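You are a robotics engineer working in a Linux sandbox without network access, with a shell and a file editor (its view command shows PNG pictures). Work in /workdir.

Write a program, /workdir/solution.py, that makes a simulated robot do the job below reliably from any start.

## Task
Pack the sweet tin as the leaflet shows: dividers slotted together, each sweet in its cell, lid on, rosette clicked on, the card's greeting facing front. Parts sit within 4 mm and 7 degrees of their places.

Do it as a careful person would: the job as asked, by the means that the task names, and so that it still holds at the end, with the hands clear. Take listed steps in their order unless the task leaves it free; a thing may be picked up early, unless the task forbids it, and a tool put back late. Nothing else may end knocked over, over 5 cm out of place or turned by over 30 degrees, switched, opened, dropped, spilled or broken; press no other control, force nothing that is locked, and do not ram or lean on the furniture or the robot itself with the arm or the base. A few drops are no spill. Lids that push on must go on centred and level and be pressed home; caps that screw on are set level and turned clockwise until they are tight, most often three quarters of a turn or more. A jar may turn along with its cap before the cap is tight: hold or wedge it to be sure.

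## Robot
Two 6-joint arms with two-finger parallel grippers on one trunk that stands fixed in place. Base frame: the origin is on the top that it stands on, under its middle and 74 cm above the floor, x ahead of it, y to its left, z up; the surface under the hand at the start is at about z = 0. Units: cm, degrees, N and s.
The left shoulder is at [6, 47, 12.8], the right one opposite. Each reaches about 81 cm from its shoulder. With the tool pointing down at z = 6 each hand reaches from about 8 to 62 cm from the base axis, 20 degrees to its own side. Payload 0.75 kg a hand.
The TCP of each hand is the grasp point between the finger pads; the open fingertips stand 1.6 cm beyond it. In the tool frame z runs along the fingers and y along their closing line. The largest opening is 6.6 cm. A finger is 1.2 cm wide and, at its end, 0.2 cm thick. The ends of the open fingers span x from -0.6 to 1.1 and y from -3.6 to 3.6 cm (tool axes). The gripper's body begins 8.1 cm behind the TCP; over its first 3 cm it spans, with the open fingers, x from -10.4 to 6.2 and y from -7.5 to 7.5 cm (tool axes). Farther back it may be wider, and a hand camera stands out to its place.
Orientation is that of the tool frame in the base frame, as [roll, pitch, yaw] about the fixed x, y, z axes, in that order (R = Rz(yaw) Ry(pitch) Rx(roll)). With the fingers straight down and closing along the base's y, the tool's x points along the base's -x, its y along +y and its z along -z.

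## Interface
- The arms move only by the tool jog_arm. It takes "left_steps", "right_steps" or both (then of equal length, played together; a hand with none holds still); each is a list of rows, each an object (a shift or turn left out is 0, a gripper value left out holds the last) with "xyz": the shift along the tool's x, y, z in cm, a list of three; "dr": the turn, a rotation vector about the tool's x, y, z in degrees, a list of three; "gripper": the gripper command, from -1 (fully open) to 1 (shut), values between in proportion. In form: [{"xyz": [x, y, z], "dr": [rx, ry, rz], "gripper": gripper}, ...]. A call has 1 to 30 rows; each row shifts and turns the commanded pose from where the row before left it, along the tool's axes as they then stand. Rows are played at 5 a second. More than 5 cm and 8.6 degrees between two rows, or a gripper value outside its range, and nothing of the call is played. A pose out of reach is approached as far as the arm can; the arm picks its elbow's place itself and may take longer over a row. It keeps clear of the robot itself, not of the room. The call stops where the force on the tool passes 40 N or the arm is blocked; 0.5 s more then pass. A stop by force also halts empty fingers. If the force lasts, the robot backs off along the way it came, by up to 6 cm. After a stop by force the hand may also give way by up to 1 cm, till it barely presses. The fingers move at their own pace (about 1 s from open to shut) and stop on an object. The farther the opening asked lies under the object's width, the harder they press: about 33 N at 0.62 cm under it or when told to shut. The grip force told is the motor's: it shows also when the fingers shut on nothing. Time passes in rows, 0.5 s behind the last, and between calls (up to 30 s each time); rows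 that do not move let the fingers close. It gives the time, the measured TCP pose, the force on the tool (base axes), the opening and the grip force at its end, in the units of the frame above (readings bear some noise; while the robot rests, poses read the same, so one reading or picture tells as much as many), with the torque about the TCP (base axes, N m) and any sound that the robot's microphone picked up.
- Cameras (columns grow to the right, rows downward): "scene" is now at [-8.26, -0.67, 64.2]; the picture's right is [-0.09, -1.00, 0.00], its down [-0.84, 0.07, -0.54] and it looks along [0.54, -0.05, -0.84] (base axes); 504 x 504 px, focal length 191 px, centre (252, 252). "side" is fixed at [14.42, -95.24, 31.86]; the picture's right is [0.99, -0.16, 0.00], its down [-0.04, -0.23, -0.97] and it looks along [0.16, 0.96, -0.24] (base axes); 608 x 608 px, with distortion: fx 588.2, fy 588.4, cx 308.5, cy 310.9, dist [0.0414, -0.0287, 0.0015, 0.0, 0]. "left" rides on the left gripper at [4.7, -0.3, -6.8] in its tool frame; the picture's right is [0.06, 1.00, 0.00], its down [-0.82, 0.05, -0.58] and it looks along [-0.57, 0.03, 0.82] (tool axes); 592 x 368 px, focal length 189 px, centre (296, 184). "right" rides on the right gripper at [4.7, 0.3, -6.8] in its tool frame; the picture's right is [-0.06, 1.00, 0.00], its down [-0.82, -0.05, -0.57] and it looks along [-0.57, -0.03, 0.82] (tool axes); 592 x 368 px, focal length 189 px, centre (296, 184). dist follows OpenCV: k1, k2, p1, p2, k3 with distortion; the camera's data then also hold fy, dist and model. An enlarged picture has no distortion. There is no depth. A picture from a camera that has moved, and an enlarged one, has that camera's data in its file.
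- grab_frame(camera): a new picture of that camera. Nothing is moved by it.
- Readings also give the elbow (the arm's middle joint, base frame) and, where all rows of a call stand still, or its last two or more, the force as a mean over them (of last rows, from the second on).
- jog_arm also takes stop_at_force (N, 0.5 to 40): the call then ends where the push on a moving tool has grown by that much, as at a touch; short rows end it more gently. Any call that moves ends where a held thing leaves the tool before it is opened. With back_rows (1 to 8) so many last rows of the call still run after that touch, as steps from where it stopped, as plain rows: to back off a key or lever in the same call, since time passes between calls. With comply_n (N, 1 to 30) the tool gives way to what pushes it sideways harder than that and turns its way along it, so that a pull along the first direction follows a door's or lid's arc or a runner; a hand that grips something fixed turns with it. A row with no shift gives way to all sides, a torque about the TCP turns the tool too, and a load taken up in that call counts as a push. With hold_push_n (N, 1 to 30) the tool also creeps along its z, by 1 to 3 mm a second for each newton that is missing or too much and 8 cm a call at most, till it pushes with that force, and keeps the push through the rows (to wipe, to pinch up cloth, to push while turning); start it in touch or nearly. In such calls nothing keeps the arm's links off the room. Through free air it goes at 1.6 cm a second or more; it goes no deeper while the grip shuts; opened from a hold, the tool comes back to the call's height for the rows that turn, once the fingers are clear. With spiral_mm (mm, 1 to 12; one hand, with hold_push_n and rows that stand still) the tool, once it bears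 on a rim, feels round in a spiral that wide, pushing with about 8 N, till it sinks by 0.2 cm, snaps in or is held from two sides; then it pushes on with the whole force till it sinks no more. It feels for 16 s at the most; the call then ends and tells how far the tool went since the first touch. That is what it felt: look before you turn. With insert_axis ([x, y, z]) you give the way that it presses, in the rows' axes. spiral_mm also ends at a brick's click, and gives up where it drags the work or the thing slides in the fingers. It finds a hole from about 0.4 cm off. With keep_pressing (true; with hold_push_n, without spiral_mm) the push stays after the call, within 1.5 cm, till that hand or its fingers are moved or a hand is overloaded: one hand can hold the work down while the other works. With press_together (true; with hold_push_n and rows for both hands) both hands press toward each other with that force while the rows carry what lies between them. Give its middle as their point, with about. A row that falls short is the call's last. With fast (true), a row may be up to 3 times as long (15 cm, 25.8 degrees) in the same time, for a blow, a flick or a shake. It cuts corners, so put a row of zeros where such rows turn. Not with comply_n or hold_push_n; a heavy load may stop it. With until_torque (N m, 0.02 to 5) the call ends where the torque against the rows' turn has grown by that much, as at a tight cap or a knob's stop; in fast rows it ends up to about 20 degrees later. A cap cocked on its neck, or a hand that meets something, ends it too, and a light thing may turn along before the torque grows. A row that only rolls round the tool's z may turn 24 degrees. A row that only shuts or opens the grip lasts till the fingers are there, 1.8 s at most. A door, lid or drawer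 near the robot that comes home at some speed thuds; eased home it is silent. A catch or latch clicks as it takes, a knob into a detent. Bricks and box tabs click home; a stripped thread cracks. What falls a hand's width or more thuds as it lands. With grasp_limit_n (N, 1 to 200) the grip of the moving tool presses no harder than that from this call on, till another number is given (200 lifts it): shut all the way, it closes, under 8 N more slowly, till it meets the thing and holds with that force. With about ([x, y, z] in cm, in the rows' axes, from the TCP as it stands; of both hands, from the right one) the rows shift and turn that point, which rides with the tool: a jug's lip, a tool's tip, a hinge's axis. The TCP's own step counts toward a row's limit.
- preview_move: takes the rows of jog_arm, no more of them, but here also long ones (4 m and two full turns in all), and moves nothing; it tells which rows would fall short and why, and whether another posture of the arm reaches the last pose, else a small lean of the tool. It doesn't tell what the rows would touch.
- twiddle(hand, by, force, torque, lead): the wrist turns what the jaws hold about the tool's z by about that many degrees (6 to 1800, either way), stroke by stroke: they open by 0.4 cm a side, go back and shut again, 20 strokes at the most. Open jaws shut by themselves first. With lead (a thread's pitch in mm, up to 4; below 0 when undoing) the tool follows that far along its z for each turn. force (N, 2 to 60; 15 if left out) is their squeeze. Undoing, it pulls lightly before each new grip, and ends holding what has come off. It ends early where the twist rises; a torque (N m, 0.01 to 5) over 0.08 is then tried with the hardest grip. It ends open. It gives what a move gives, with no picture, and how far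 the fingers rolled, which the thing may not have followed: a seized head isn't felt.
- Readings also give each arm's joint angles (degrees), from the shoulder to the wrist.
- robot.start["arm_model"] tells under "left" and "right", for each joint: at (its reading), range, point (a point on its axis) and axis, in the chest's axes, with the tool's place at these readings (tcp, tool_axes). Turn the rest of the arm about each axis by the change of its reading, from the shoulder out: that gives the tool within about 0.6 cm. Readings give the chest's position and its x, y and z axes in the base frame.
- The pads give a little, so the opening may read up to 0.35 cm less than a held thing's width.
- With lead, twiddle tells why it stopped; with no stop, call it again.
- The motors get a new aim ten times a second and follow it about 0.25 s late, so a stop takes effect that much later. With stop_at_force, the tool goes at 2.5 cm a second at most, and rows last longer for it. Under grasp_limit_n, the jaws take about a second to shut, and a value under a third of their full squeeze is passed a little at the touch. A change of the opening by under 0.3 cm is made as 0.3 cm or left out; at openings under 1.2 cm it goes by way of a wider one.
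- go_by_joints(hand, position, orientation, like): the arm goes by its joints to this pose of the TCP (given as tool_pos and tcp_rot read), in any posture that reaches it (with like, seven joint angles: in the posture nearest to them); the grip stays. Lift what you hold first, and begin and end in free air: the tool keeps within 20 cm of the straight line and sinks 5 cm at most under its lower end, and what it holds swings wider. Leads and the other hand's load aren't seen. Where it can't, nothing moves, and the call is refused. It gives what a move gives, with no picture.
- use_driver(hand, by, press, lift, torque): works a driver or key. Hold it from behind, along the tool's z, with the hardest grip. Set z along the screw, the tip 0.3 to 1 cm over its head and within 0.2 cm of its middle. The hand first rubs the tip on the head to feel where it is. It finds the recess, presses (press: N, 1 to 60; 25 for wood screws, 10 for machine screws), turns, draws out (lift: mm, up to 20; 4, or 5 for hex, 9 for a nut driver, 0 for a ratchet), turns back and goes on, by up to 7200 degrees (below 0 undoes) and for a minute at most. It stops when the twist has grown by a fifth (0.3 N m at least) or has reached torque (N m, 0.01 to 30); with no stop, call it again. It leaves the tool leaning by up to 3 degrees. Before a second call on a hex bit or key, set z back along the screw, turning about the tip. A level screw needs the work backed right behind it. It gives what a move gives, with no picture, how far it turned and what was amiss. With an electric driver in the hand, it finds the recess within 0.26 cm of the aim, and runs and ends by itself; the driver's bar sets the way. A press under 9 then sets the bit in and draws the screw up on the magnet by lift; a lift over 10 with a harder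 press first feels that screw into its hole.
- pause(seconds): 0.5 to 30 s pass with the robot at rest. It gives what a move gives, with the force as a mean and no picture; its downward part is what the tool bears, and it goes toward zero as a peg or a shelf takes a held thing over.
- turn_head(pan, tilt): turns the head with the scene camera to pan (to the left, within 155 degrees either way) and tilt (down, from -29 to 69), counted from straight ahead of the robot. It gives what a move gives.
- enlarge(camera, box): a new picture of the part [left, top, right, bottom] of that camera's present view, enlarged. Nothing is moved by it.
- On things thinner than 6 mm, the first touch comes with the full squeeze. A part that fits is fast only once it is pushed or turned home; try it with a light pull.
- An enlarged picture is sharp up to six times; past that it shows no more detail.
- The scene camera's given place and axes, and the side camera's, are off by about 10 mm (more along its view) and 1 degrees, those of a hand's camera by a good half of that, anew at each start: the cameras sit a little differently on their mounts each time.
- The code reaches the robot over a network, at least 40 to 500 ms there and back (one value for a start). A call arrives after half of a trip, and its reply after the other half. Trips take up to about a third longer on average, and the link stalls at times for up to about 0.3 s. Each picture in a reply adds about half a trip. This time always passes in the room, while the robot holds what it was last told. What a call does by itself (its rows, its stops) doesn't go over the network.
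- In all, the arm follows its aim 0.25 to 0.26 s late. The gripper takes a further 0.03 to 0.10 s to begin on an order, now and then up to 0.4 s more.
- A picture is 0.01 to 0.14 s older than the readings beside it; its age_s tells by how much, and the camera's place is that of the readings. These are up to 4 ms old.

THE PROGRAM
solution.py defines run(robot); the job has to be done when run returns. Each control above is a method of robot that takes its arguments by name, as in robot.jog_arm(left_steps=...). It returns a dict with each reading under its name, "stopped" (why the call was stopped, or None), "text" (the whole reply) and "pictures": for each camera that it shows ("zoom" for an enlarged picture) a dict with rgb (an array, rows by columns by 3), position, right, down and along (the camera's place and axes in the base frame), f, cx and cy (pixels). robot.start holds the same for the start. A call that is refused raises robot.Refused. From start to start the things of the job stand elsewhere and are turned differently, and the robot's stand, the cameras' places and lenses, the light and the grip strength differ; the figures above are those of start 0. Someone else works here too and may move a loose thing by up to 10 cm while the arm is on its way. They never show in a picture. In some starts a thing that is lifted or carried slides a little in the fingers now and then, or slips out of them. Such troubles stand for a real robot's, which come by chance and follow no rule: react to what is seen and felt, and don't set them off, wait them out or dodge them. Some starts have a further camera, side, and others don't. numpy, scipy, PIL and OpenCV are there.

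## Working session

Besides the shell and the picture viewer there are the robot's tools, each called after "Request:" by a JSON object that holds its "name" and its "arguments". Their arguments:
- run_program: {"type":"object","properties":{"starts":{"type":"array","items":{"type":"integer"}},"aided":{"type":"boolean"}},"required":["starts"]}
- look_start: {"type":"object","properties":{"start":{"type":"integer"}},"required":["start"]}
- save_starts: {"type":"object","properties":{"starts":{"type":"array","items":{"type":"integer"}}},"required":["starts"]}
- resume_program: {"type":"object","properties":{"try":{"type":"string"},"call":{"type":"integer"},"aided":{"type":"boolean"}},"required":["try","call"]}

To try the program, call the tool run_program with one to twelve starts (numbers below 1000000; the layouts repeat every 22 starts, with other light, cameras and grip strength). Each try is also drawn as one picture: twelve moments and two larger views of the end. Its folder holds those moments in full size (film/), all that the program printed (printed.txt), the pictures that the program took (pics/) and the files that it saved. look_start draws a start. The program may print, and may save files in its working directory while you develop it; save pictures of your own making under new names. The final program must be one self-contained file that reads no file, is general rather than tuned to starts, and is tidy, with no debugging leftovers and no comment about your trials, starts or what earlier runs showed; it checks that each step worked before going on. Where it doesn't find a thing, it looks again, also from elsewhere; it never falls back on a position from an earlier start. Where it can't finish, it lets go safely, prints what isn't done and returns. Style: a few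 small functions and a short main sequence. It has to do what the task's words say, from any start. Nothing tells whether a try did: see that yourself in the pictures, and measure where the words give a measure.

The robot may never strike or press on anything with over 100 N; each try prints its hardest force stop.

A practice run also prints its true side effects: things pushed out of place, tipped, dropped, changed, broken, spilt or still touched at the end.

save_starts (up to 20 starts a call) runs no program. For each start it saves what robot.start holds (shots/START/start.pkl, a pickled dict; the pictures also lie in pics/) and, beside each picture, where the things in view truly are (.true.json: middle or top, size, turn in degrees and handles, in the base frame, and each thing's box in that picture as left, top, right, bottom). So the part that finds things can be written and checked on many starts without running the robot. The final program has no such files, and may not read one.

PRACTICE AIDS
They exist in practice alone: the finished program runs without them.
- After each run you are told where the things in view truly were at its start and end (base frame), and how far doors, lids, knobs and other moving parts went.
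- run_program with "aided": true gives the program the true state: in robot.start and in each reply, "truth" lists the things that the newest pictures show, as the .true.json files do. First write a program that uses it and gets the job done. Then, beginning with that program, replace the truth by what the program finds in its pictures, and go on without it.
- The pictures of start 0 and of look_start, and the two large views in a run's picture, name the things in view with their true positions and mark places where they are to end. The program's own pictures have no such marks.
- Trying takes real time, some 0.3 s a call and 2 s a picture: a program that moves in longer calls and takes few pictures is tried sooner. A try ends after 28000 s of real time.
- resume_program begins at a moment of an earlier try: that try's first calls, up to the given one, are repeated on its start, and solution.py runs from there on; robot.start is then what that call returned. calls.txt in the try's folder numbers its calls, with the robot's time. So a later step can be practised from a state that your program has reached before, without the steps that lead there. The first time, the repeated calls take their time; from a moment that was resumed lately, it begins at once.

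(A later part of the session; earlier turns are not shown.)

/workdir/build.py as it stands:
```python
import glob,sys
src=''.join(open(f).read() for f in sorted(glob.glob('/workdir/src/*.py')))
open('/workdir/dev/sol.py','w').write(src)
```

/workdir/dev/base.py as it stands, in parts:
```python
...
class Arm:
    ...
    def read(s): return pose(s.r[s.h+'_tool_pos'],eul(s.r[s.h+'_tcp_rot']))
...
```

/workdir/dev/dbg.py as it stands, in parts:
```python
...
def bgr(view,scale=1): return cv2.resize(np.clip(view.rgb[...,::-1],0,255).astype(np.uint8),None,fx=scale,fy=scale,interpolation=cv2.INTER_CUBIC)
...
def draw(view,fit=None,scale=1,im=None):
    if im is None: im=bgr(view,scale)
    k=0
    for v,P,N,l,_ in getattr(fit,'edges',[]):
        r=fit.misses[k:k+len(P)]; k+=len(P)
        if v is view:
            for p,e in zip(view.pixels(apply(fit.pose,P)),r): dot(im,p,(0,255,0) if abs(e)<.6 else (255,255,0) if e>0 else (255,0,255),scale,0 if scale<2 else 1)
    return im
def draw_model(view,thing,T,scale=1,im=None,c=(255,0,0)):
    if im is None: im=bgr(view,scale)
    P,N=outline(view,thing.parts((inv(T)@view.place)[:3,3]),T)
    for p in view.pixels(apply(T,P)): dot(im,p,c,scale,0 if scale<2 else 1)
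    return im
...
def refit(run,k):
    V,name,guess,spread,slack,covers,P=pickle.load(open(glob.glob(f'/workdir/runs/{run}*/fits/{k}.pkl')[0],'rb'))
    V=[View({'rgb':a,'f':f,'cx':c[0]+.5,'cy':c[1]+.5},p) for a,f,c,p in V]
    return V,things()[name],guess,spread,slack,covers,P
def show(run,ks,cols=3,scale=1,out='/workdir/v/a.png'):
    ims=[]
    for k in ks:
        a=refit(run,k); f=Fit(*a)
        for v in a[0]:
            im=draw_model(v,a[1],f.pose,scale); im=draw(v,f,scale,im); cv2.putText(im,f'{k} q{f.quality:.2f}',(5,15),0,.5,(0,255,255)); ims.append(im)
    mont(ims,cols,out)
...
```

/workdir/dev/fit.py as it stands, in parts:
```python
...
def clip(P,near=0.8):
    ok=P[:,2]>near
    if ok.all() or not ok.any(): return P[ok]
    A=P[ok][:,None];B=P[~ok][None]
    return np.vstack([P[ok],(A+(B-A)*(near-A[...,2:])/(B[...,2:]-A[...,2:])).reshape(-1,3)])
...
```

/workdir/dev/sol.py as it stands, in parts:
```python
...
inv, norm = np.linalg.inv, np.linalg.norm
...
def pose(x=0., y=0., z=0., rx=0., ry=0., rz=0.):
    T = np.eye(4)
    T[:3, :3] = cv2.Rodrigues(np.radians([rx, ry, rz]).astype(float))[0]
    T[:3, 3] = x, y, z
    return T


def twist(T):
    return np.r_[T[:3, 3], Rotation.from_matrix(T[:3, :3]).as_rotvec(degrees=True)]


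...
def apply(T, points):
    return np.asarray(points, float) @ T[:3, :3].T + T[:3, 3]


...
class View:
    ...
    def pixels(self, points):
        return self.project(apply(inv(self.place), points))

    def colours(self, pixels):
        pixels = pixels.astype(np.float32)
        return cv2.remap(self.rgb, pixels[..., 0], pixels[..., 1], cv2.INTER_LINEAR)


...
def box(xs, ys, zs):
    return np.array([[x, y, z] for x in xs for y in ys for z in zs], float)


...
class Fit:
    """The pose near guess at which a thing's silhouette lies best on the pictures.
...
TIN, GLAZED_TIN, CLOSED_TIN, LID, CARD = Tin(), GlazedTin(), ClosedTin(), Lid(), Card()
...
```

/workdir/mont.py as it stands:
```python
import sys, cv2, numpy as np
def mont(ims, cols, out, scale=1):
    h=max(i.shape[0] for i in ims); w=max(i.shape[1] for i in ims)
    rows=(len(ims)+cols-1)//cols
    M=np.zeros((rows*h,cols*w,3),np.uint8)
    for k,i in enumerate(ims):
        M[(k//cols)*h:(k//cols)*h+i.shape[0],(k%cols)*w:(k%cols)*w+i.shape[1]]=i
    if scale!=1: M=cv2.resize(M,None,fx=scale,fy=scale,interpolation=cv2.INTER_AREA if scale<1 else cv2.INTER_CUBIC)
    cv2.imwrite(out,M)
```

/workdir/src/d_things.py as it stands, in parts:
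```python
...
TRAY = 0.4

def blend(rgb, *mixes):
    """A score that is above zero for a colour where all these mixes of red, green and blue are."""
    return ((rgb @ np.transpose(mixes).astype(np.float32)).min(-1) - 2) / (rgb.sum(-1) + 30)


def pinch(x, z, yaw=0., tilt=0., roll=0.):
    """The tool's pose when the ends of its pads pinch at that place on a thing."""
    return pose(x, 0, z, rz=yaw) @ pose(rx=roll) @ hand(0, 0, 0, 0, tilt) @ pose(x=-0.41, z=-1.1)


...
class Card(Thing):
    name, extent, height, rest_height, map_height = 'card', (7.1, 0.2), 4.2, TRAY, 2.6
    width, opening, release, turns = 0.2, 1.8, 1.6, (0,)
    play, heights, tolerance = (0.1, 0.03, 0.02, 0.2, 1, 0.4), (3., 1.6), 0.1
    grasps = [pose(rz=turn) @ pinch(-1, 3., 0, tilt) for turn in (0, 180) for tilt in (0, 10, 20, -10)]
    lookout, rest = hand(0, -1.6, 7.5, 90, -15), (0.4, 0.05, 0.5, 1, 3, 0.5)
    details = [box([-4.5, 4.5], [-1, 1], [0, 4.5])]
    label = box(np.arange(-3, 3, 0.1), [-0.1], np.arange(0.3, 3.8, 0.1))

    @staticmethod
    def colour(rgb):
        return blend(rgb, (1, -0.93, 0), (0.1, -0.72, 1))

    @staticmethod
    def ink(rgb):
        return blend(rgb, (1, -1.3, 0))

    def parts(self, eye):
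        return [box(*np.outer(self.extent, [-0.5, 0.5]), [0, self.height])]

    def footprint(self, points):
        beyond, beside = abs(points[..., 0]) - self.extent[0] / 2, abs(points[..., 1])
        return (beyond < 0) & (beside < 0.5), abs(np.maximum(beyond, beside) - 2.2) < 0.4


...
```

Request:
{"name": "resume_program", "arguments": {"try": "027_start1", "call": 842}}

```text
start 1: the program crashed; ended at 1493 s after 97 calls; force stops 0; side effects: none; picture: runs/029_start1/film.png
truly, at the start (base frame, cm): sweet tin middle [36.3, -5.4, 2.3], turned -90.0 degrees; long divider middle [42.8, 25.5, 1.6], turned -90.0 degrees; long divider middle [46.3, 25.5, 1.6], turned -90.0 degrees; short divider middle [20.3, -28.0, 1.6], turned -90.0 degrees; short divider middle [23.7, -28.0, 1.6], turned -90.0 degrees; short divider middle [27.1, -28.0, 1.6], turned -90.0 degrees; carrot barfi middle [14.6, 28.6, 1.7], turned 41.0 degrees; pista peda middle [9.3, 18.5, 1.7], turned 176.0 degrees; coconut laddoo middle [21.8, 15.0, 2.1], turned 98.0 degrees; carrot barfi middle [22.9, 36.4, 2.1], turned -42.0 degrees; besan laddoo middle [22.4, 26.5, 2.1], turned 116.0 degrees; carrot barfi middle [35.8, 36.0, 2.1], turned 51.0 degrees; besan laddoo middle [28.8, 29.0, 2.1], turned 145.0 degrees; pista peda middle [6.3, 32.1, 1.7], turned -78.0 degrees; coconut laddoo middle [28.8, 15.0, 2.1], turned 4.0 degrees; besan laddoo middle [35.8, 29.0, 2.1], turned 98.0 degrees
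truly, at the end (base frame, cm): sweet tin middle [22.6, -4.6, 2.3], turned -92.0 degrees; long divider middle [25.4, -4.8, 1.8], turned -92.0 degrees; long divider middle [19.9, -4.6, 1.8], turned -92.0 degrees; short divider middle [22.8, 0.8, 1.8], turned 178.0 degrees; short divider middle [22.6, -4.7, 1.8], turned 178.0 degrees; short divider middle [22.4, -10.2, 1.8], turned 178.0 degrees; carrot barfi middle [22.6, -1.8, 2.3], turned 57.0 degrees; pista peda middle [28.2, -2.0, 2.3], turned -126.0 degrees; coconut laddoo middle [17.3, 3.9, 2.3], turned 112.0 degrees; carrot barfi middle [28.4, 3.5, 2.3], turned -148.0 degrees; besan laddoo middle [22.3, -7.6, 2.3], turned 115.0 degrees; carrot barfi middle [27.8, -13.2, 2.3], turned -161.0 degrees; besan laddoo middle [17.2, -1.6, 2.3], turned 159.0 degrees; pista peda middle [17.0, -7.2, 2.3], turned -19.0 degrees; coconut laddoo middle [16.8, -12.7, 2.3], turned 107.0 degrees; besan laddoo middle [22.8, 3.8, 2.3], turned 66.0 degrees
 -0.   -0.34]
  #13 card q0.77 n189 d [ 0.53 -0.46  0.01  0.    0.   -0.34]
  #14 card q0.76 n194 d [-0.16 -1.22  0.07  0.   -0.   -0.34]
  #15 card q0.78 n185 d [-0.36  0.29 -0.13 -0.    0.   -0.34]
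  #16 card q0.71 n238 d [0.06 0.07 0.24 0.   0.   0.05]
  #17 card q0.74 n230 d [-1.09  0.11 -0.08 -0.    0.    0.08]
  #18 card q0.74 n228 d [ 0.4   0.11 -0.08 -0.    0.    0.07]
  #19 card q0.71 n229 d [-0.15 -0.66  0.08 -0.    0.    0.05]
  #20 card q0.73 n228 d [-0.27  0.85 -0.01 -0.    0.    0.04]
  #21 card q0.85 n227 d [-0.39  0.08 -0.01  0.    0.    0.05]
took card 0.04 [ 0.46  0.07 -0.1   0.1   0.25 -0.14]
  #22 closed tin q0.99 n172 d [ 0.04  0.01  0.07  0.05 -0.48 -0.02]
  #23 card q0.37 n93 d [-0.04  0.02 -0.    0.06 -0.01 -0.44]
stage 0 miss [ 0.14  0.02  0.07  0.    0.03 -0.17] held [  0.57  -0.09  -4.33  15.26  -0.03 178.79]
  #24 closed tin q0.99 n173 d [-0.02 -0.    0.06 -0.06 -0.47  0.04]
  #25 card q0.30 n74 d [0.13 0.01 0.05 0.05 1.7  0.49]
stage 1 miss [ 0.18 -0.05  0.12  0.15  1.82  0.54] held [  0.45  -0.1   -4.27  12.65   0.   179.49]
  #26 closed tin q0.99 n177 d [ 0.01  0.    0.05 -0.07 -0.52  0.  ]
  #27 card q0.17 n72 d [-0.01 -0.   -0.   -0.   -0.07 -0.05]
stage 1 miss [ 0.01  0.01  0.03  0.03 -0.02  0.02] held [  0.46  -0.1   -4.27  12.76   0.   179.44]
down [-0.    0.   -0.05 -0.04 -0.15 -0.15] [2.5, 4.2, 0.0]
  #28 closed tin q0.94 n177 d [-0.08 -0.09  0.19 -0.41 -0.84 -0.6 ]
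  #29 card q0.13 n312 d [-0.05  0.   -0.02 -0.04 -5.69  0.16]
inspect card 0.13 [-0.05  0.   -0.02 -0.04 -5.69  0.16]
Traceback (most recent call last):
  File "solution.py", line 6, in run
    try: exp.main(robot)
         ~~~~~~~~^^^^^^^
  File "/workdir/dev/exp.py", line 9, in main
    install(b,*STEPS[k]); save_state(robot,b,'s%d'%(20+k))
    ~~~~~~~^^^^^^^^^^^^^
  File "/workdir/dev/sol.py", line 1157, in install
    bench.errand, source = plan(bench, thing, bench.find(thing) if found is None else [bench.tin @ found], place)
                           ~~~~^^^^^^^^^^^^^^^^^^^^^^^^^^^^^^^^^^^^^^^^^^^^^^^^^^^^^^^^^^^^^^^^^^^^^^^^^^^^^^^^^^
  File "/workdir/dev/sol.py", line 949, in plan
    raise Trouble('no hand can bring the %s to its place' % thing.name if sources else 'no %s is to be seen' % thing.name)
sol.Trouble: no card is to be seen
```

```bash
cd /workdir; head -32 runs/029_start1/printed.txt; python -c "
import sys; sys.path.insert(0,'dev')
from dbg import *
show('029_start1',[6,8,10,21,25,29],4,.7)"
```

```text
  #1 closed tin q0.91 n490 d [-0.27  0.1   0.19 -0.48  0.09 -1.48]
[ 22.28  -4.06   0.    -0.    -0.   -91.48]
plan rosette right 0.02 [ 26.34 -42.99  -0.03   0.    -0.    15.  ] [22.28 -4.06  6.6   0.    0.   73.52] [ 0. -0.  0.]
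  #2 rosette q0.97 n294 d [-0.58  0.09  0.66  0.   -0.   -0.  ]
  #3 rosette q1.00 n278 d [ 0.04  0.04 -0.01 -0.   -0.   -0.  ]
  #4 rosette q0.96 n258 d [ 0.02  0.05 -0.1   0.   -0.   -0.  ]
took rosette 3.11 [-0.01 -0.03 -0.15 -0.11 -0.24  0.04]
  #5 closed tin q0.90 n220 d [ 0.15  0.05  0.18 -0.62 -0.51 -0.  ]
  #6 rosette q0.79 n300 d [ 0.   -0.04 -0.01 -0.   -0.   -0.  ]
stage 0 miss [ 0.    0.07  0.17 -0.56 -0.5  -0.12] held [-0.43 -0.01 -2.15 -0.11  0.24  0.04]
  #7 closed tin q0.90 n219 d [-0.02  0.01  0.21 -0.64 -0.44  0.02]
  #8 rosette q0.76 n303 d [ 0.01  0.    0.07 -0.   -0.   -0.  ]
stage 1 miss [-0.   -0.02  0.07 -0.09 -0.01 -0.05] held [-0.42 -0.01 -2.08 -0.11  0.24  0.04]
down [-0.01  0.01  0.67 -0.06 -0.15  0.04] [0.1, 0.8, -0.5]
pressed [ 0.46  0.1  -0.53 -0.02 -2.45  0.2 ] [-0.8, -1.2, -2.0] ["right joints allow a turn about the tool's z of: [180.0, -170.0]", 'the right tool went since the first touch: [-0.06, 0.19, -1.04]', 'heard: snap', 'stopped in row 15 (right hand): it sank and bears again, or is held from two sides; the commanded pose is now the measured one']
eased [ 0.46  0.1  -0.53 -0.02 -2.45  0.2 ] [-2.5, -2.6, -1.6]
  #9 closed tin q0.94 n205 d [-0.1   0.01  0.15 -0.83 -0.68  0.04]
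  #10 rosette q0.99 n283 d [ 0.    0.09  0.02  0.   -0.    0.  ]
inspect rosette 0.99 [ 0.    0.09  0.02  0.   -0.    0.  ]
STATE s18 call 886
plan card right 7.24 [ 20.84 -42.84   0.5   -0.     0.   -89.15] [ 28.54  -4.25   4.8   -0.    -0.   -91.41] [ -15.69   -0.   -179.32]
  #11 card q0.78 n185 d [-0.37 -0.46 -0.15 -0.   -0.   -0.37]
  #12 card q0.76 n193 d [-0.93 -0.47  0.05  0.   -0.   -0.34]
  #13 card q0.77 n189 d [ 0.53 -0.46  0.01  0.    0.   -0.34]
  #14 card q0.76 n194 d [-0.16 -1.22  0.07  0.   -0.   -0.34]
  #15 card q0.78 n185 d [-0.36  0.29 -0.13 -0.    0.   -0.34]
  #16 card q0.71 n238 d [0.06 0.07 0.24 0.   0.   0.05]
  #17 card q0.74 n230 d [-1.09  0.11 -0.08 -0.    0.    0.08]
  #18 card q0.74 n228 d [ 0.4   0.11 -0.08 -0.    0.    0.07]
  #19 card q0.71 n229 d [-0.15 -0.66  0.08 -0.    0.    0.05]
  #20 card q0.73 n228 d [-0.27  0.85 -0.01 -0.    0.    0.04]
  #21 card q0.85 n227 d [-0.39  0.08 -0.01  0.    0.    0.05]
```

View /workdir/v/a.png

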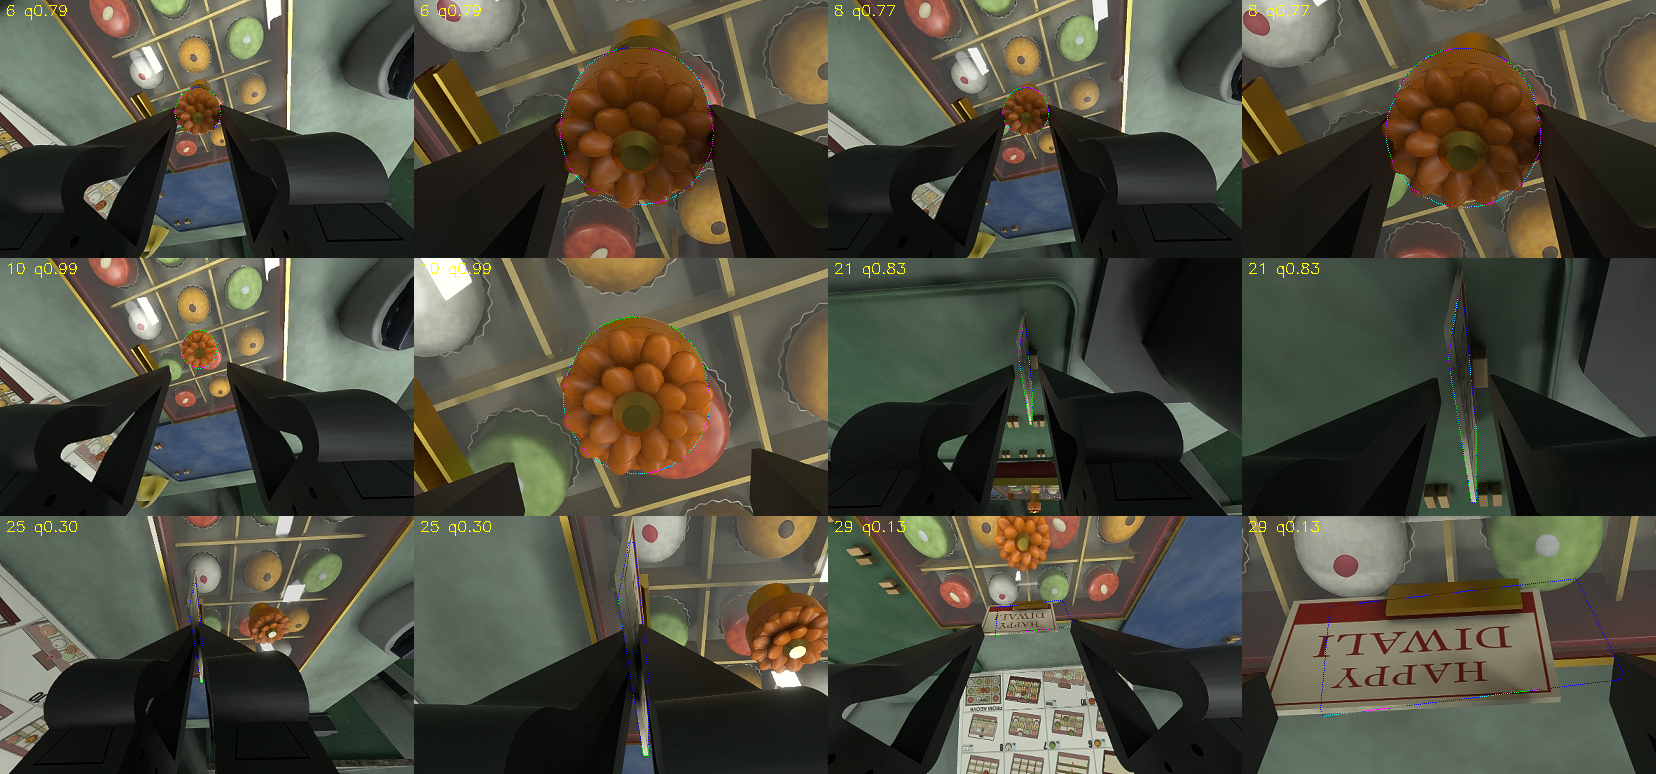

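```bash
cd /workdir; python -c "
import sys; sys.path.insert(0,'dev')
from dbg import *
ims=[]
for k in (11,16,21,23,25):
    a=refit('029_start1',k); v=a[0][1]
    im=cv2.convertScaleAbs(bgr(v,2.4),alpha=1.5); im=draw_model(v,a[1],a[2],2.4,im); ims.append(im[:,550:870])
mont(ims,5,'v/a.png')"
```

```text
(no output)
```

View /workdir/v/a.png

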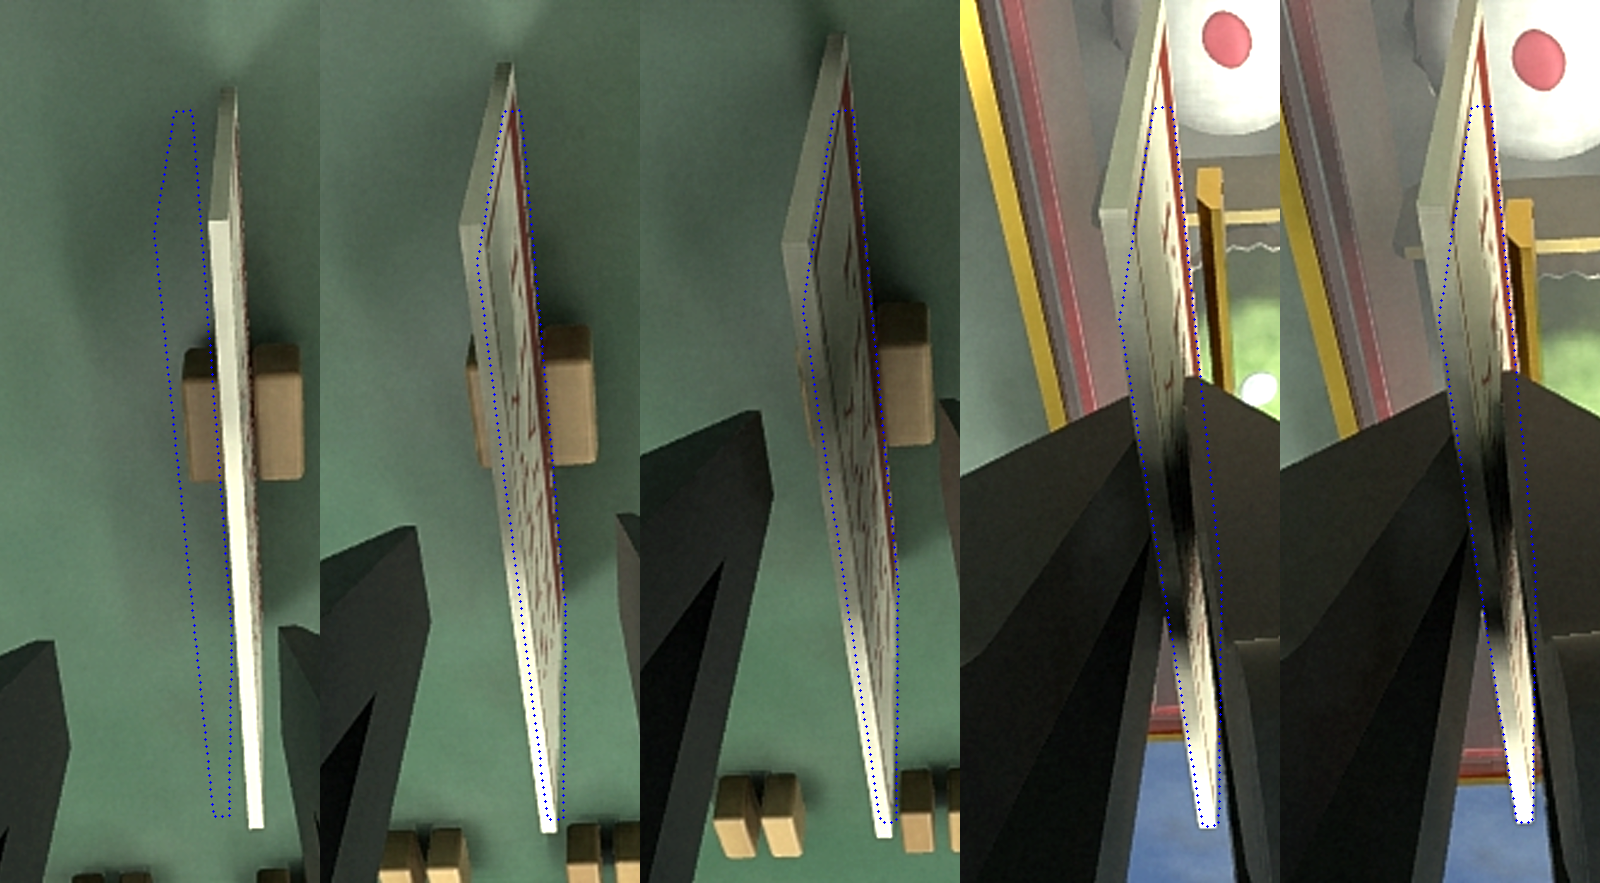

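```bash
cd /workdir; cat > t22.py <<'E'
import sys; sys.path.insert(0,'dev')
from dbg import *
a=refit('029_start1',29); V,G=a[0],a[2]
ims=[]
for v in V:
    xs,zs=np.arange(-7,5,.01),np.arange(5,-1,-.01)
    P=np.stack([np.tile(xs,(len(zs),1)),np.full((len(zs),len(xs)),-.1),np.tile(zs[:,None],(1,len(xs)))],-1)
    im=v.colours(v.pixels(apply(G,P)))[...,::-1].clip(0,255).astype(np.uint8).copy()
    for x in range(-7,5): cv2.line(im,((x+7)*100,0),((x+7)*100,600),(255,255,0),1); cv2.putText(im,str(x),((x+7)*100,15),0,.5,(0,255,255))
    for z in range(-1,5): cv2.line(im,(0,(5-z)*100),(1200,(5-z)*100),(255,255,0),1); cv2.putText(im,str(z),(0,(5-z)*100),0,.5,(0,255,255))
    ims.append(im)
print((inv(G)@V[0].place)[:3,3])
mont(ims,1,'v/a.png')
E
python t22.py
```

```text
[-0.43 -8.23 12.99]
```

View /workdir/v/a.png

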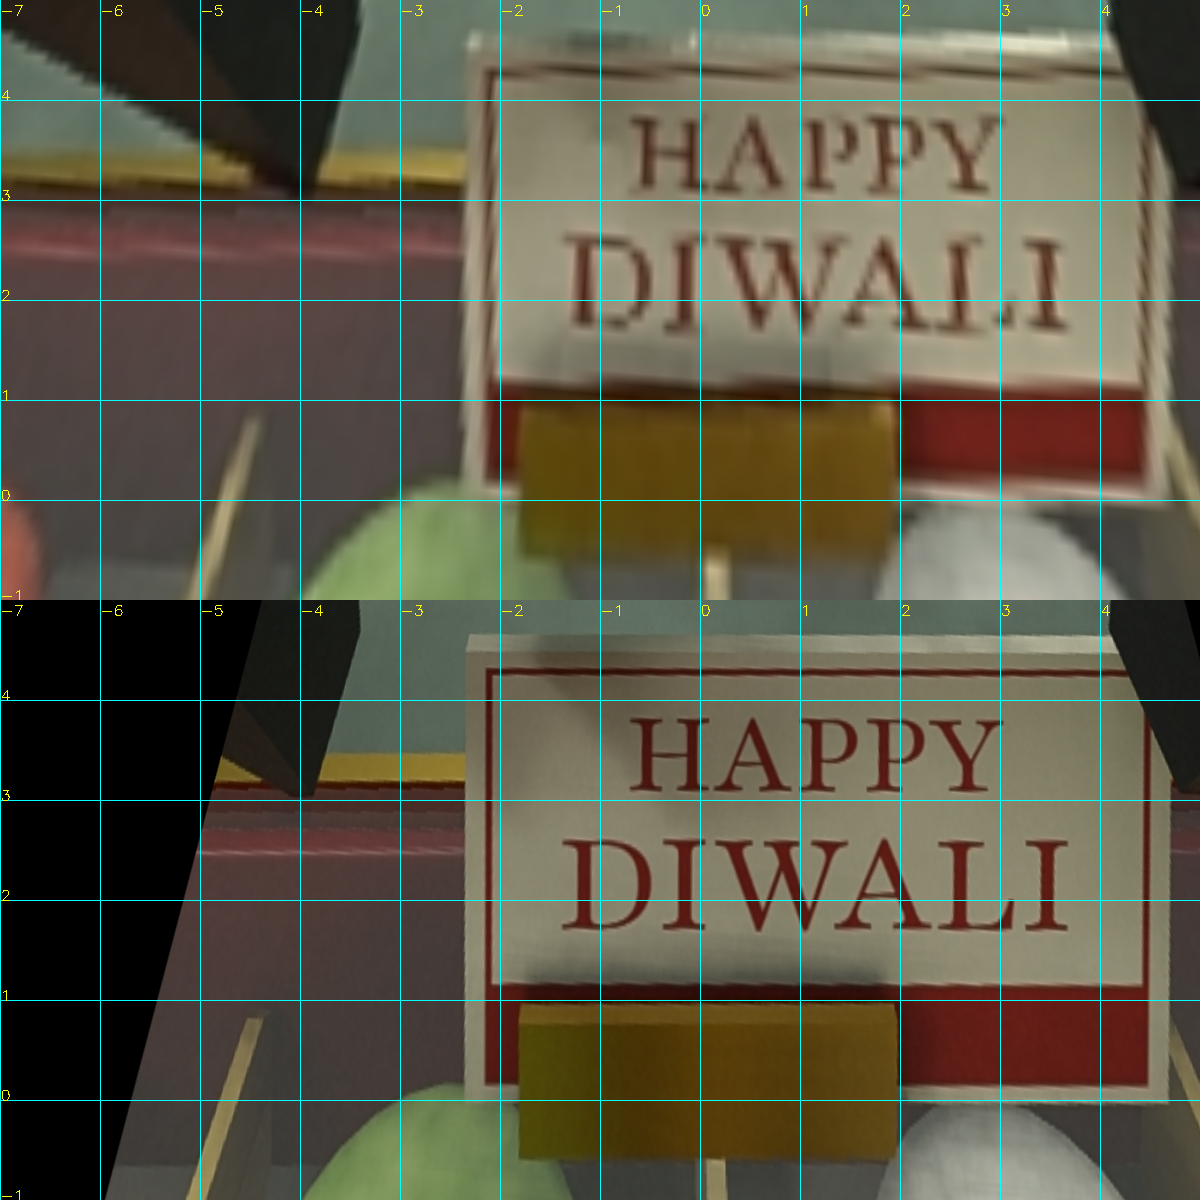

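```bash
cd /workdir; cat > t22.py <<'E'
import sys; sys.path.insert(0,'dev')
from dbg import *
def at(k,pts,s=2.4,x0=0):
    v=refit('029_start1',k)[0][1]
    for n,(x,y) in pts.items():
        u=(x-x0+550)/s; c=v.rgb[int(y/s)-1:int(y/s)+2,int(u)-1:int(u)+2].reshape(-1,3).mean(0); print(k,n,c.round(),(c/c[1]).round(2))
at(11,{'end':(224,160),'endlow':(229,105),'top':(230,400),'tray':(150,160)})
at(21,{'end':(812,170),'endlow':(833,60),'top':(800,280),'topmid':(830,470),'face':(850,420),'tray':(750,170),'tray2':(840,20),'far':(882,820),'holder':(905,380)},x0=640)
at(23,{'end':(1128,130),'top':(1120,250),'face':(1150,300),'wall':(1080,200),'laddoo':(1200,90),'floor':(1250,160),'far':(1205,810),'blue':(1165,820)},x0=960)
v=refit('029_start1',29)[0][1]; G=refit('029_start1',29)[2]
for n,p in dict(face=(-1,3.5),margin=(-2.25,2),ink=(3,.6),wall=(-3,1.5),rim=(-3,2.5),table=(-3,4),white=(3,-.5),green=(-2.8,-.3),slot=(0,.3),top=(1,4.58),gold=(-3,3.3)).items():
    c=v.colours(v.pixels(apply(G,[[[p[0],-.1,p[1]]]])))[0,0]; print(n,c.round(),(c/c[1]).round(2))
E
python t22.py
```

```text
11 end [70. 75. 61.] [0.93 1.   0.8 ]
11 endlow [54. 58. 46.] [0.92 1.   0.79]
11 top [142. 142. 123.] [1.   1.   0.87]
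11 tray [45. 56. 46.] [0.8  1.   0.82]
21 end [70. 73. 59.] [0.96 1.   0.81]
21 endlow [49. 51. 41.] [0.95 1.   0.81]
21 top [76. 77. 65.] [0.98 1.   0.85]
21 topmid [61. 61. 52.] [1.   1.   0.85]
21 face [47. 47. 37.] [0.99 1.   0.79]
21 tray [45. 55. 45.] [0.83 1.   0.82]
21 tray2 [39. 49. 38.] [0.79 1.   0.78]
21 far [180. 178. 156.] [1.01 1.   0.87]
21 holder [68. 59. 43.] [1.15 1.   0.72]
23 end [105. 108.  87.] [0.97 1.   0.81]
23 top [107. 107.  91.] [1.   1.   0.85]
23 face [94. 94. 76.] [1.   1.   0.81]
23 wall [80. 74. 66.] [1.08 1.   0.88]
23 laddoo [162. 164. 151.] [0.99 1.   0.92]
23 floor [84. 81. 69.] [1.03 1.   0.85]
23 far [217. 216. 188.] [1.01 1.   0.87]
23 blue [ 72.  87. 107.] [0.83 1.   1.23]
face [120. 113.  93.] [1.06 1.   0.82]
margin [140. 137. 112.] [1.02 1.   0.82]
ink [97. 30. 23.] [3.24 1.   0.76]
wall [68. 59. 55.] [1.16 1.   0.94]
rim [116.  78.  76.] [1.49 1.   0.97]
table [85. 99. 85.] [0.85 1.   0.85]
white [150. 152. 139.] [0.98 1.   0.91]
green [112. 134.  82.] [0.83 1.   0.61]
slot [85. 59.  7.] [1.44 1.   0.12]
top [133. 132. 112.] [1.   1.   0.84]
gold [139. 118.  44.] [1.18 1.   0.38]
```

```bash
cd /workdir; python - <<'E'
p='/workdir/src/d_things.py'; s=open(p).read()
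s=s.replace('''def blend(rgb, *mixes):''','''def blend(rgb, *mixes, margin=2):''').replace(".min(-1) - 2) / (rgb.sum(-1) + 30)",".min(-1) - margin) / (rgb.sum(-1) + 30)")
s=s.replace("'card', (7.1, 0.2), 4.2, TRAY, 2.6","'card', (7., 0.15), 4.5, TRAY, 2.6")
s=s.replace("    width, opening, release, turns = 0.2, 1.8, 1.6, (0,)","    width, opening, release, turns = 0.15, 1.8, 1.6, (0,)")
s=s.replace("        return blend(rgb, (1, -0.93, 0), (0.1, -0.72, 1))","        glint = (rgb.min(-1) - 220) / 300\n        return np.maximum(blend(rgb, (1, -0.905, 0), (0.1, -0.78, 1), (0.05, 0.86, -1), margin=0), glint)")
s=s.replace("    details = [box([-4.5, 4.5], [-1, 1], [0, 4.5])]\n","    details = [box([-4.7, 4.7], [-1, 1], [0, 5])]\n")
s=s.replace("pinch(-1, 3., 0, tilt)","pinch(-1, 3.3, 0, tilt)")
open(p,'w').write(s)
E
python build.py; cat > t22.py <<'E'
import sys; sys.path.insert(0,'dev')
from dbg import *
ims=[]
for k,sp in ((11,0),(16,0),(21,0),(23,(.3,.03,.1,.2,1,.4)),(25,(.3,.03,.1,.2,1,.4)),(29,0)):
    V,th,g,spread,slack,cv,pv=refit('029_start1',k)
    F=[Fit(V,th,g@pose(x),sp or spread,1.5,(),pv) for x in (0,-.7,.7)]
    for f in F: print(k,twist(inv(g)@f.pose),f.pose[:3,3],round(f.quality,2),f.seen,f.doubt[:3])
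    f=max(F,key=lambda f:f.quality)
    im=draw(V[1],f,2.4,draw_model(V[1],th,f.pose,2.4)); ims.append(im[:,550:870] if k<29 else cv2.resize(im,None,fx=.4,fy=.4)[:,:420])
mont(ims,6,'v/a.png',.7)
E
python t22.py
```

```text
11 [ 0.16 -0.47  0.18 -0.    0.   -0.19] [ 20.38 -43.     0.68] 0.77 186 [0.03 0.   0.05]
11 [ 0.23 -0.47  0.26 -0.    0.   -0.2 ] [ 20.38 -43.08   0.76] 0.8 186 [0.1  0.01 0.11]
11 [ 1.24 -0.52  1.3  -0.    0.   -0.29] [ 20.34 -44.08   1.8 ] 0.74 201 [0.27 0.01 0.28]
16 [ 0.65  0.01  0.62 -0.    0.    0.12] [ 20.39 -43.14   0.99] 0.81 246 [0.03 0.01 0.08]
16 [ 0.65  0.01  0.59 -0.    0.    0.13] [ 20.4  -43.13   0.96] 0.8 244 [0.03 0.01 0.07]
16 [ 0.65  0.01  0.6  -0.    0.    0.13] [ 20.4  -43.14   0.97] 0.78 246 [0.04 0.01 0.08]
21 [ 0.94 -0.05  0.61 -0.    0.    0.09] [ 20.45 -43.09   0.9 ] 0.86 222 [0.04 0.01 0.06]
21 [ 0.94 -0.05  0.61 -0.    0.    0.1 ] [ 20.45 -43.09   0.9 ] 0.86 223 [0.04 0.01 0.06]
21 [ 0.95 -0.05  0.62 -0.    0.    0.08] [ 20.45 -43.1    0.91] 0.86 226 [0.04 0.01 0.06]
23 [ 1.25 -0.06  0.48  0.29 -0.03 -0.1 ] [28.46 -5.67  8.43] 0.65 226 [0.02 0.01 0.04]
23 [ 0.81 -0.2   0.26 -1.99 -1.2  -0.36] [28.33 -5.23  8.2 ] 0.56 215 [0.05 0.02 0.11]
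23 [ 1.24 -0.06  0.48  0.29 -0.01 -0.1 ] [28.46 -5.66  8.43] 0.67 224 [0.02 0.01 0.04]
25 [ 1.27 -0.08  0.47  0.14  0.11  0.35] [28.39 -5.54  7.01] 0.72 220 [0.02 0.01 0.04]
25 [ 0.44 -0.05 -0.02 -0.5   1.14  0.53] [28.43 -4.71  6.51] 0.61 190 [0.16 0.02 0.18]
25 [ 1.22 -0.05  0.19 -0.13 -0.67  0.2 ] [28.41 -5.49  6.72] 0.69 215 [0.03 0.01 0.07]
29 [ 1.13  0.13  0.76 10.71  2.44  1.81] [28.6  -5.31  5.72] 0.71 418 [0.01 0.01 0.02]
29 [-0.86  0.04  0.88 10.97  0.4   0.22] [28.58 -3.32  5.82] 0.52 426 [0.01 0.02 0.03]
29 [ 1.15 -0.08  0.07  0.12  0.2   0.06] [28.38 -5.33  5.03] 0.72 435 [0.   0.01 0.01]
```

View /workdir/v/a.png

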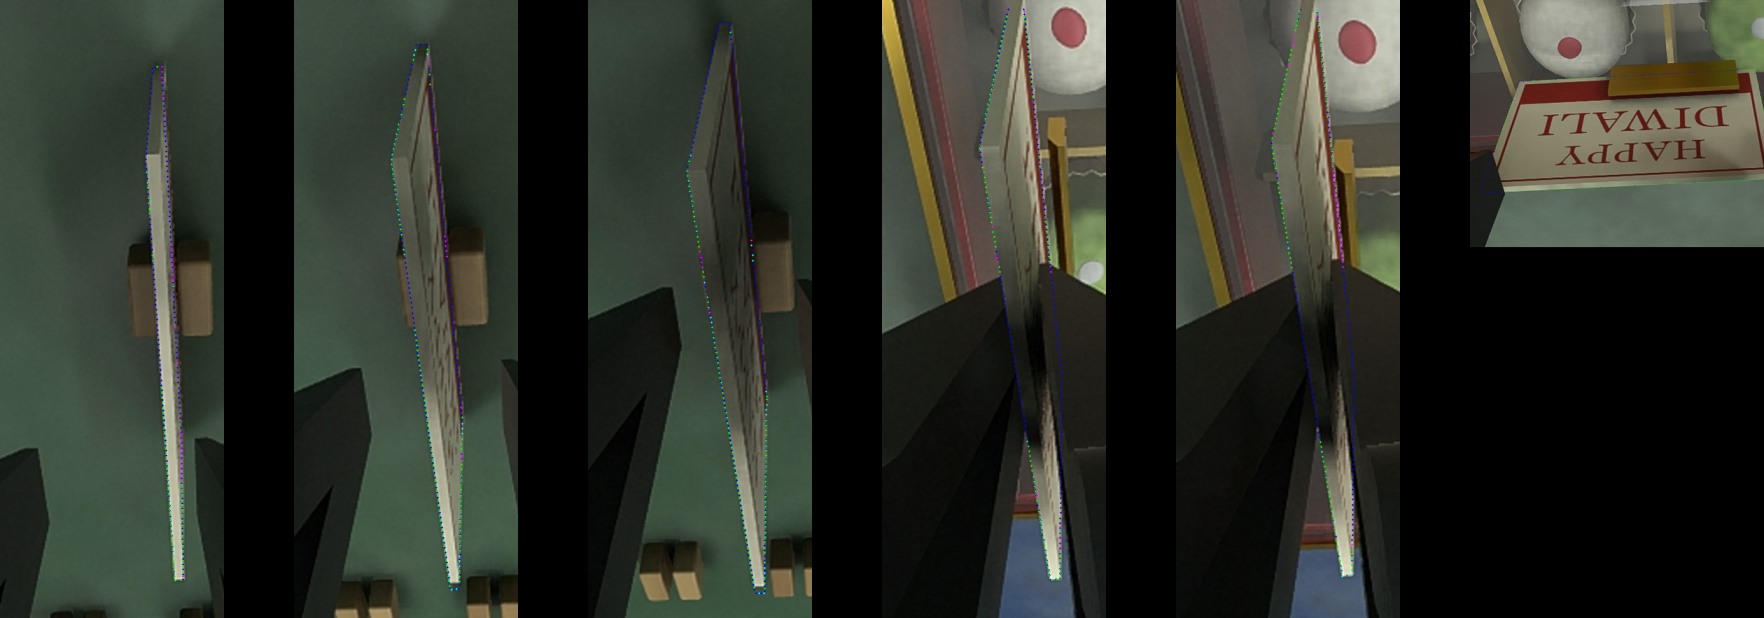

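```bash
cd /workdir; cat > t22.py <<'E'
import sys; sys.path.insert(0,'dev')
from dbg import *
for th_ in (.15,.18,.2,.22):
  CARD.extent=(7.,th_); print(th_)
  for k,sp in ((11,0),(16,0),(21,0),(23,(.3,.03,.1,.2,1,.4)),(25,(.3,.03,.1,.2,1,.4)),(29,(.4,.05,.2,.3,1,.5))):
    V,th,g,spread,slack,cv,pv=refit('029_start1',k)
    F=[Fit(V,th,g@pose(x),sp or spread,1.2,(),pv) for x in (0,-.7,.7)]
    f=max(F,key=lambda f:f.quality)
    print('  ',k,twist(inv(g)@f.pose),f.pose[:3,3],round(f.quality,2),f.seen,f.doubt[:3],np.median(abs(f.misses)).round(2))
E
python t22.py
```

```text
0.15
   11 [ 0.35 -0.48  0.38 -0.    0.   -0.23] [ 20.37 -43.19   0.88] 0.8 192 [0.03 0.   0.05] 0.23
   16 [ 0.65  0.01  0.61 -0.    0.    0.13] [ 20.4  -43.13   0.97] 0.82 246 [0.03 0.01 0.08] 0.17
   21 [ 0.96 -0.05  0.62 -0.    0.    0.08] [ 20.45 -43.1    0.91] 0.87 229 [0.03 0.01 0.05] 0.15
   23 [ 1.25 -0.06  0.49  0.29 -0.11 -0.12] [28.46 -5.67  8.44] 0.68 226 [0.02 0.01 0.04] 0.18
   25 [ 1.22 -0.05  0.18 -0.13 -0.68  0.2 ] [28.42 -5.49  6.71] 0.69 212 [0.03 0.01 0.07] 0.17
   29 [ 1.15 -0.08  0.07  0.13  0.2   0.06] [28.38 -5.33  5.03] 0.72 435 [0.   0.01 0.01] 0.12
0.18
   11 [ 0.11 -0.48  0.11 -0.    0.   -0.33] [ 20.37 -42.95   0.61] 0.83 185 [0.08 0.01 0.09] 0.17
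   16 [ 0.58  0.02  0.41 -0.    0.    0.09] [ 20.41 -43.07   0.78] 0.81 241 [0.03 0.01 0.04] 0.16
   21 [ 0.88 -0.03  0.45  0.    0.    0.05] [ 20.47 -43.02   0.74] 0.86 224 [0.03 0.01 0.03] 0.16
   23 [ 1.14 -0.03  0.29  0.41  0.12 -0.09] [28.49 -5.56  8.24] 0.66 224 [0.03 0.01 0.08] 0.18
   25 [ 1.13 -0.04  0.14  0.12 -0.08  0.33] [28.43 -5.4   6.67] 0.76 211 [0.03 0.01 0.07] 0.24
   29 [ 1.15 -0.06  0.05  0.44  0.21  0.06] [28.41 -5.33  5.01] 0.73 432 [0.   0.01 0.01] 0.1
0.2
   11 [ 0.11 -0.48  0.11  0.   -0.   -0.36] [ 20.36 -42.96   0.61] 0.81 193 [0.03 0.   0.05] 0.19
   16 [ 0.46  0.05  0.1  -0.    0.    0.14] [ 20.44 -42.94   0.47] 0.82 235 [0.03 0.01 0.07] 0.17
   21 [ 0.81 -0.02  0.29 -0.    0.    0.06] [ 20.48 -42.95   0.58] 0.84 222 [0.04 0.01 0.06] 0.16
   23 [ 1.03 -0.01  0.08  0.43  0.17 -0.08] [28.52 -5.46  8.03] 0.65 220 [0.03 0.01 0.08] 0.19
   25 [ 1.06 -0.03  0.07  0.29  0.34  0.38] [28.44 -5.33  6.61] 0.76 211 [0.03 0.01 0.06] 0.2
   29 [ 1.15 -0.04  0.04  0.63  0.22  0.06] [28.43 -5.33  5.  ] 0.73 433 [0.   0.01 0.01] 0.12
0.22
   11 [-0.15 -0.48 -0.18  0.   -0.   -0.43] [ 20.37 -42.69   0.32] 0.78 188 [0.2  0.01 0.21] 0.33
   16 [ 0.43  0.06 -0.03 -0.    0.    0.12] [ 20.44 -42.91   0.34] 0.8 235 [0.03 0.01 0.08] 0.14
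   21 [ 0.72  0.    0.11 -0.    0.    0.07] [ 20.5  -42.87   0.41] 0.84 218 [0.04 0.01 0.06] 0.14
   23 [ 0.96  0.01 -0.02  0.57  0.42 -0.06] [28.54 -5.39  7.93] 0.65 214 [0.03 0.01 0.06] 0.19
   25 [ 1.   -0.01  0.02  0.48  0.74  0.44] [28.46 -5.26  6.55] 0.76 207 [0.03 0.01 0.05] 0.2
   29 [ 1.15 -0.02  0.03  0.84  0.24  0.08] [28.45 -5.33  4.99] 0.74 432 [0.   0.01 0.01] 0.13
```

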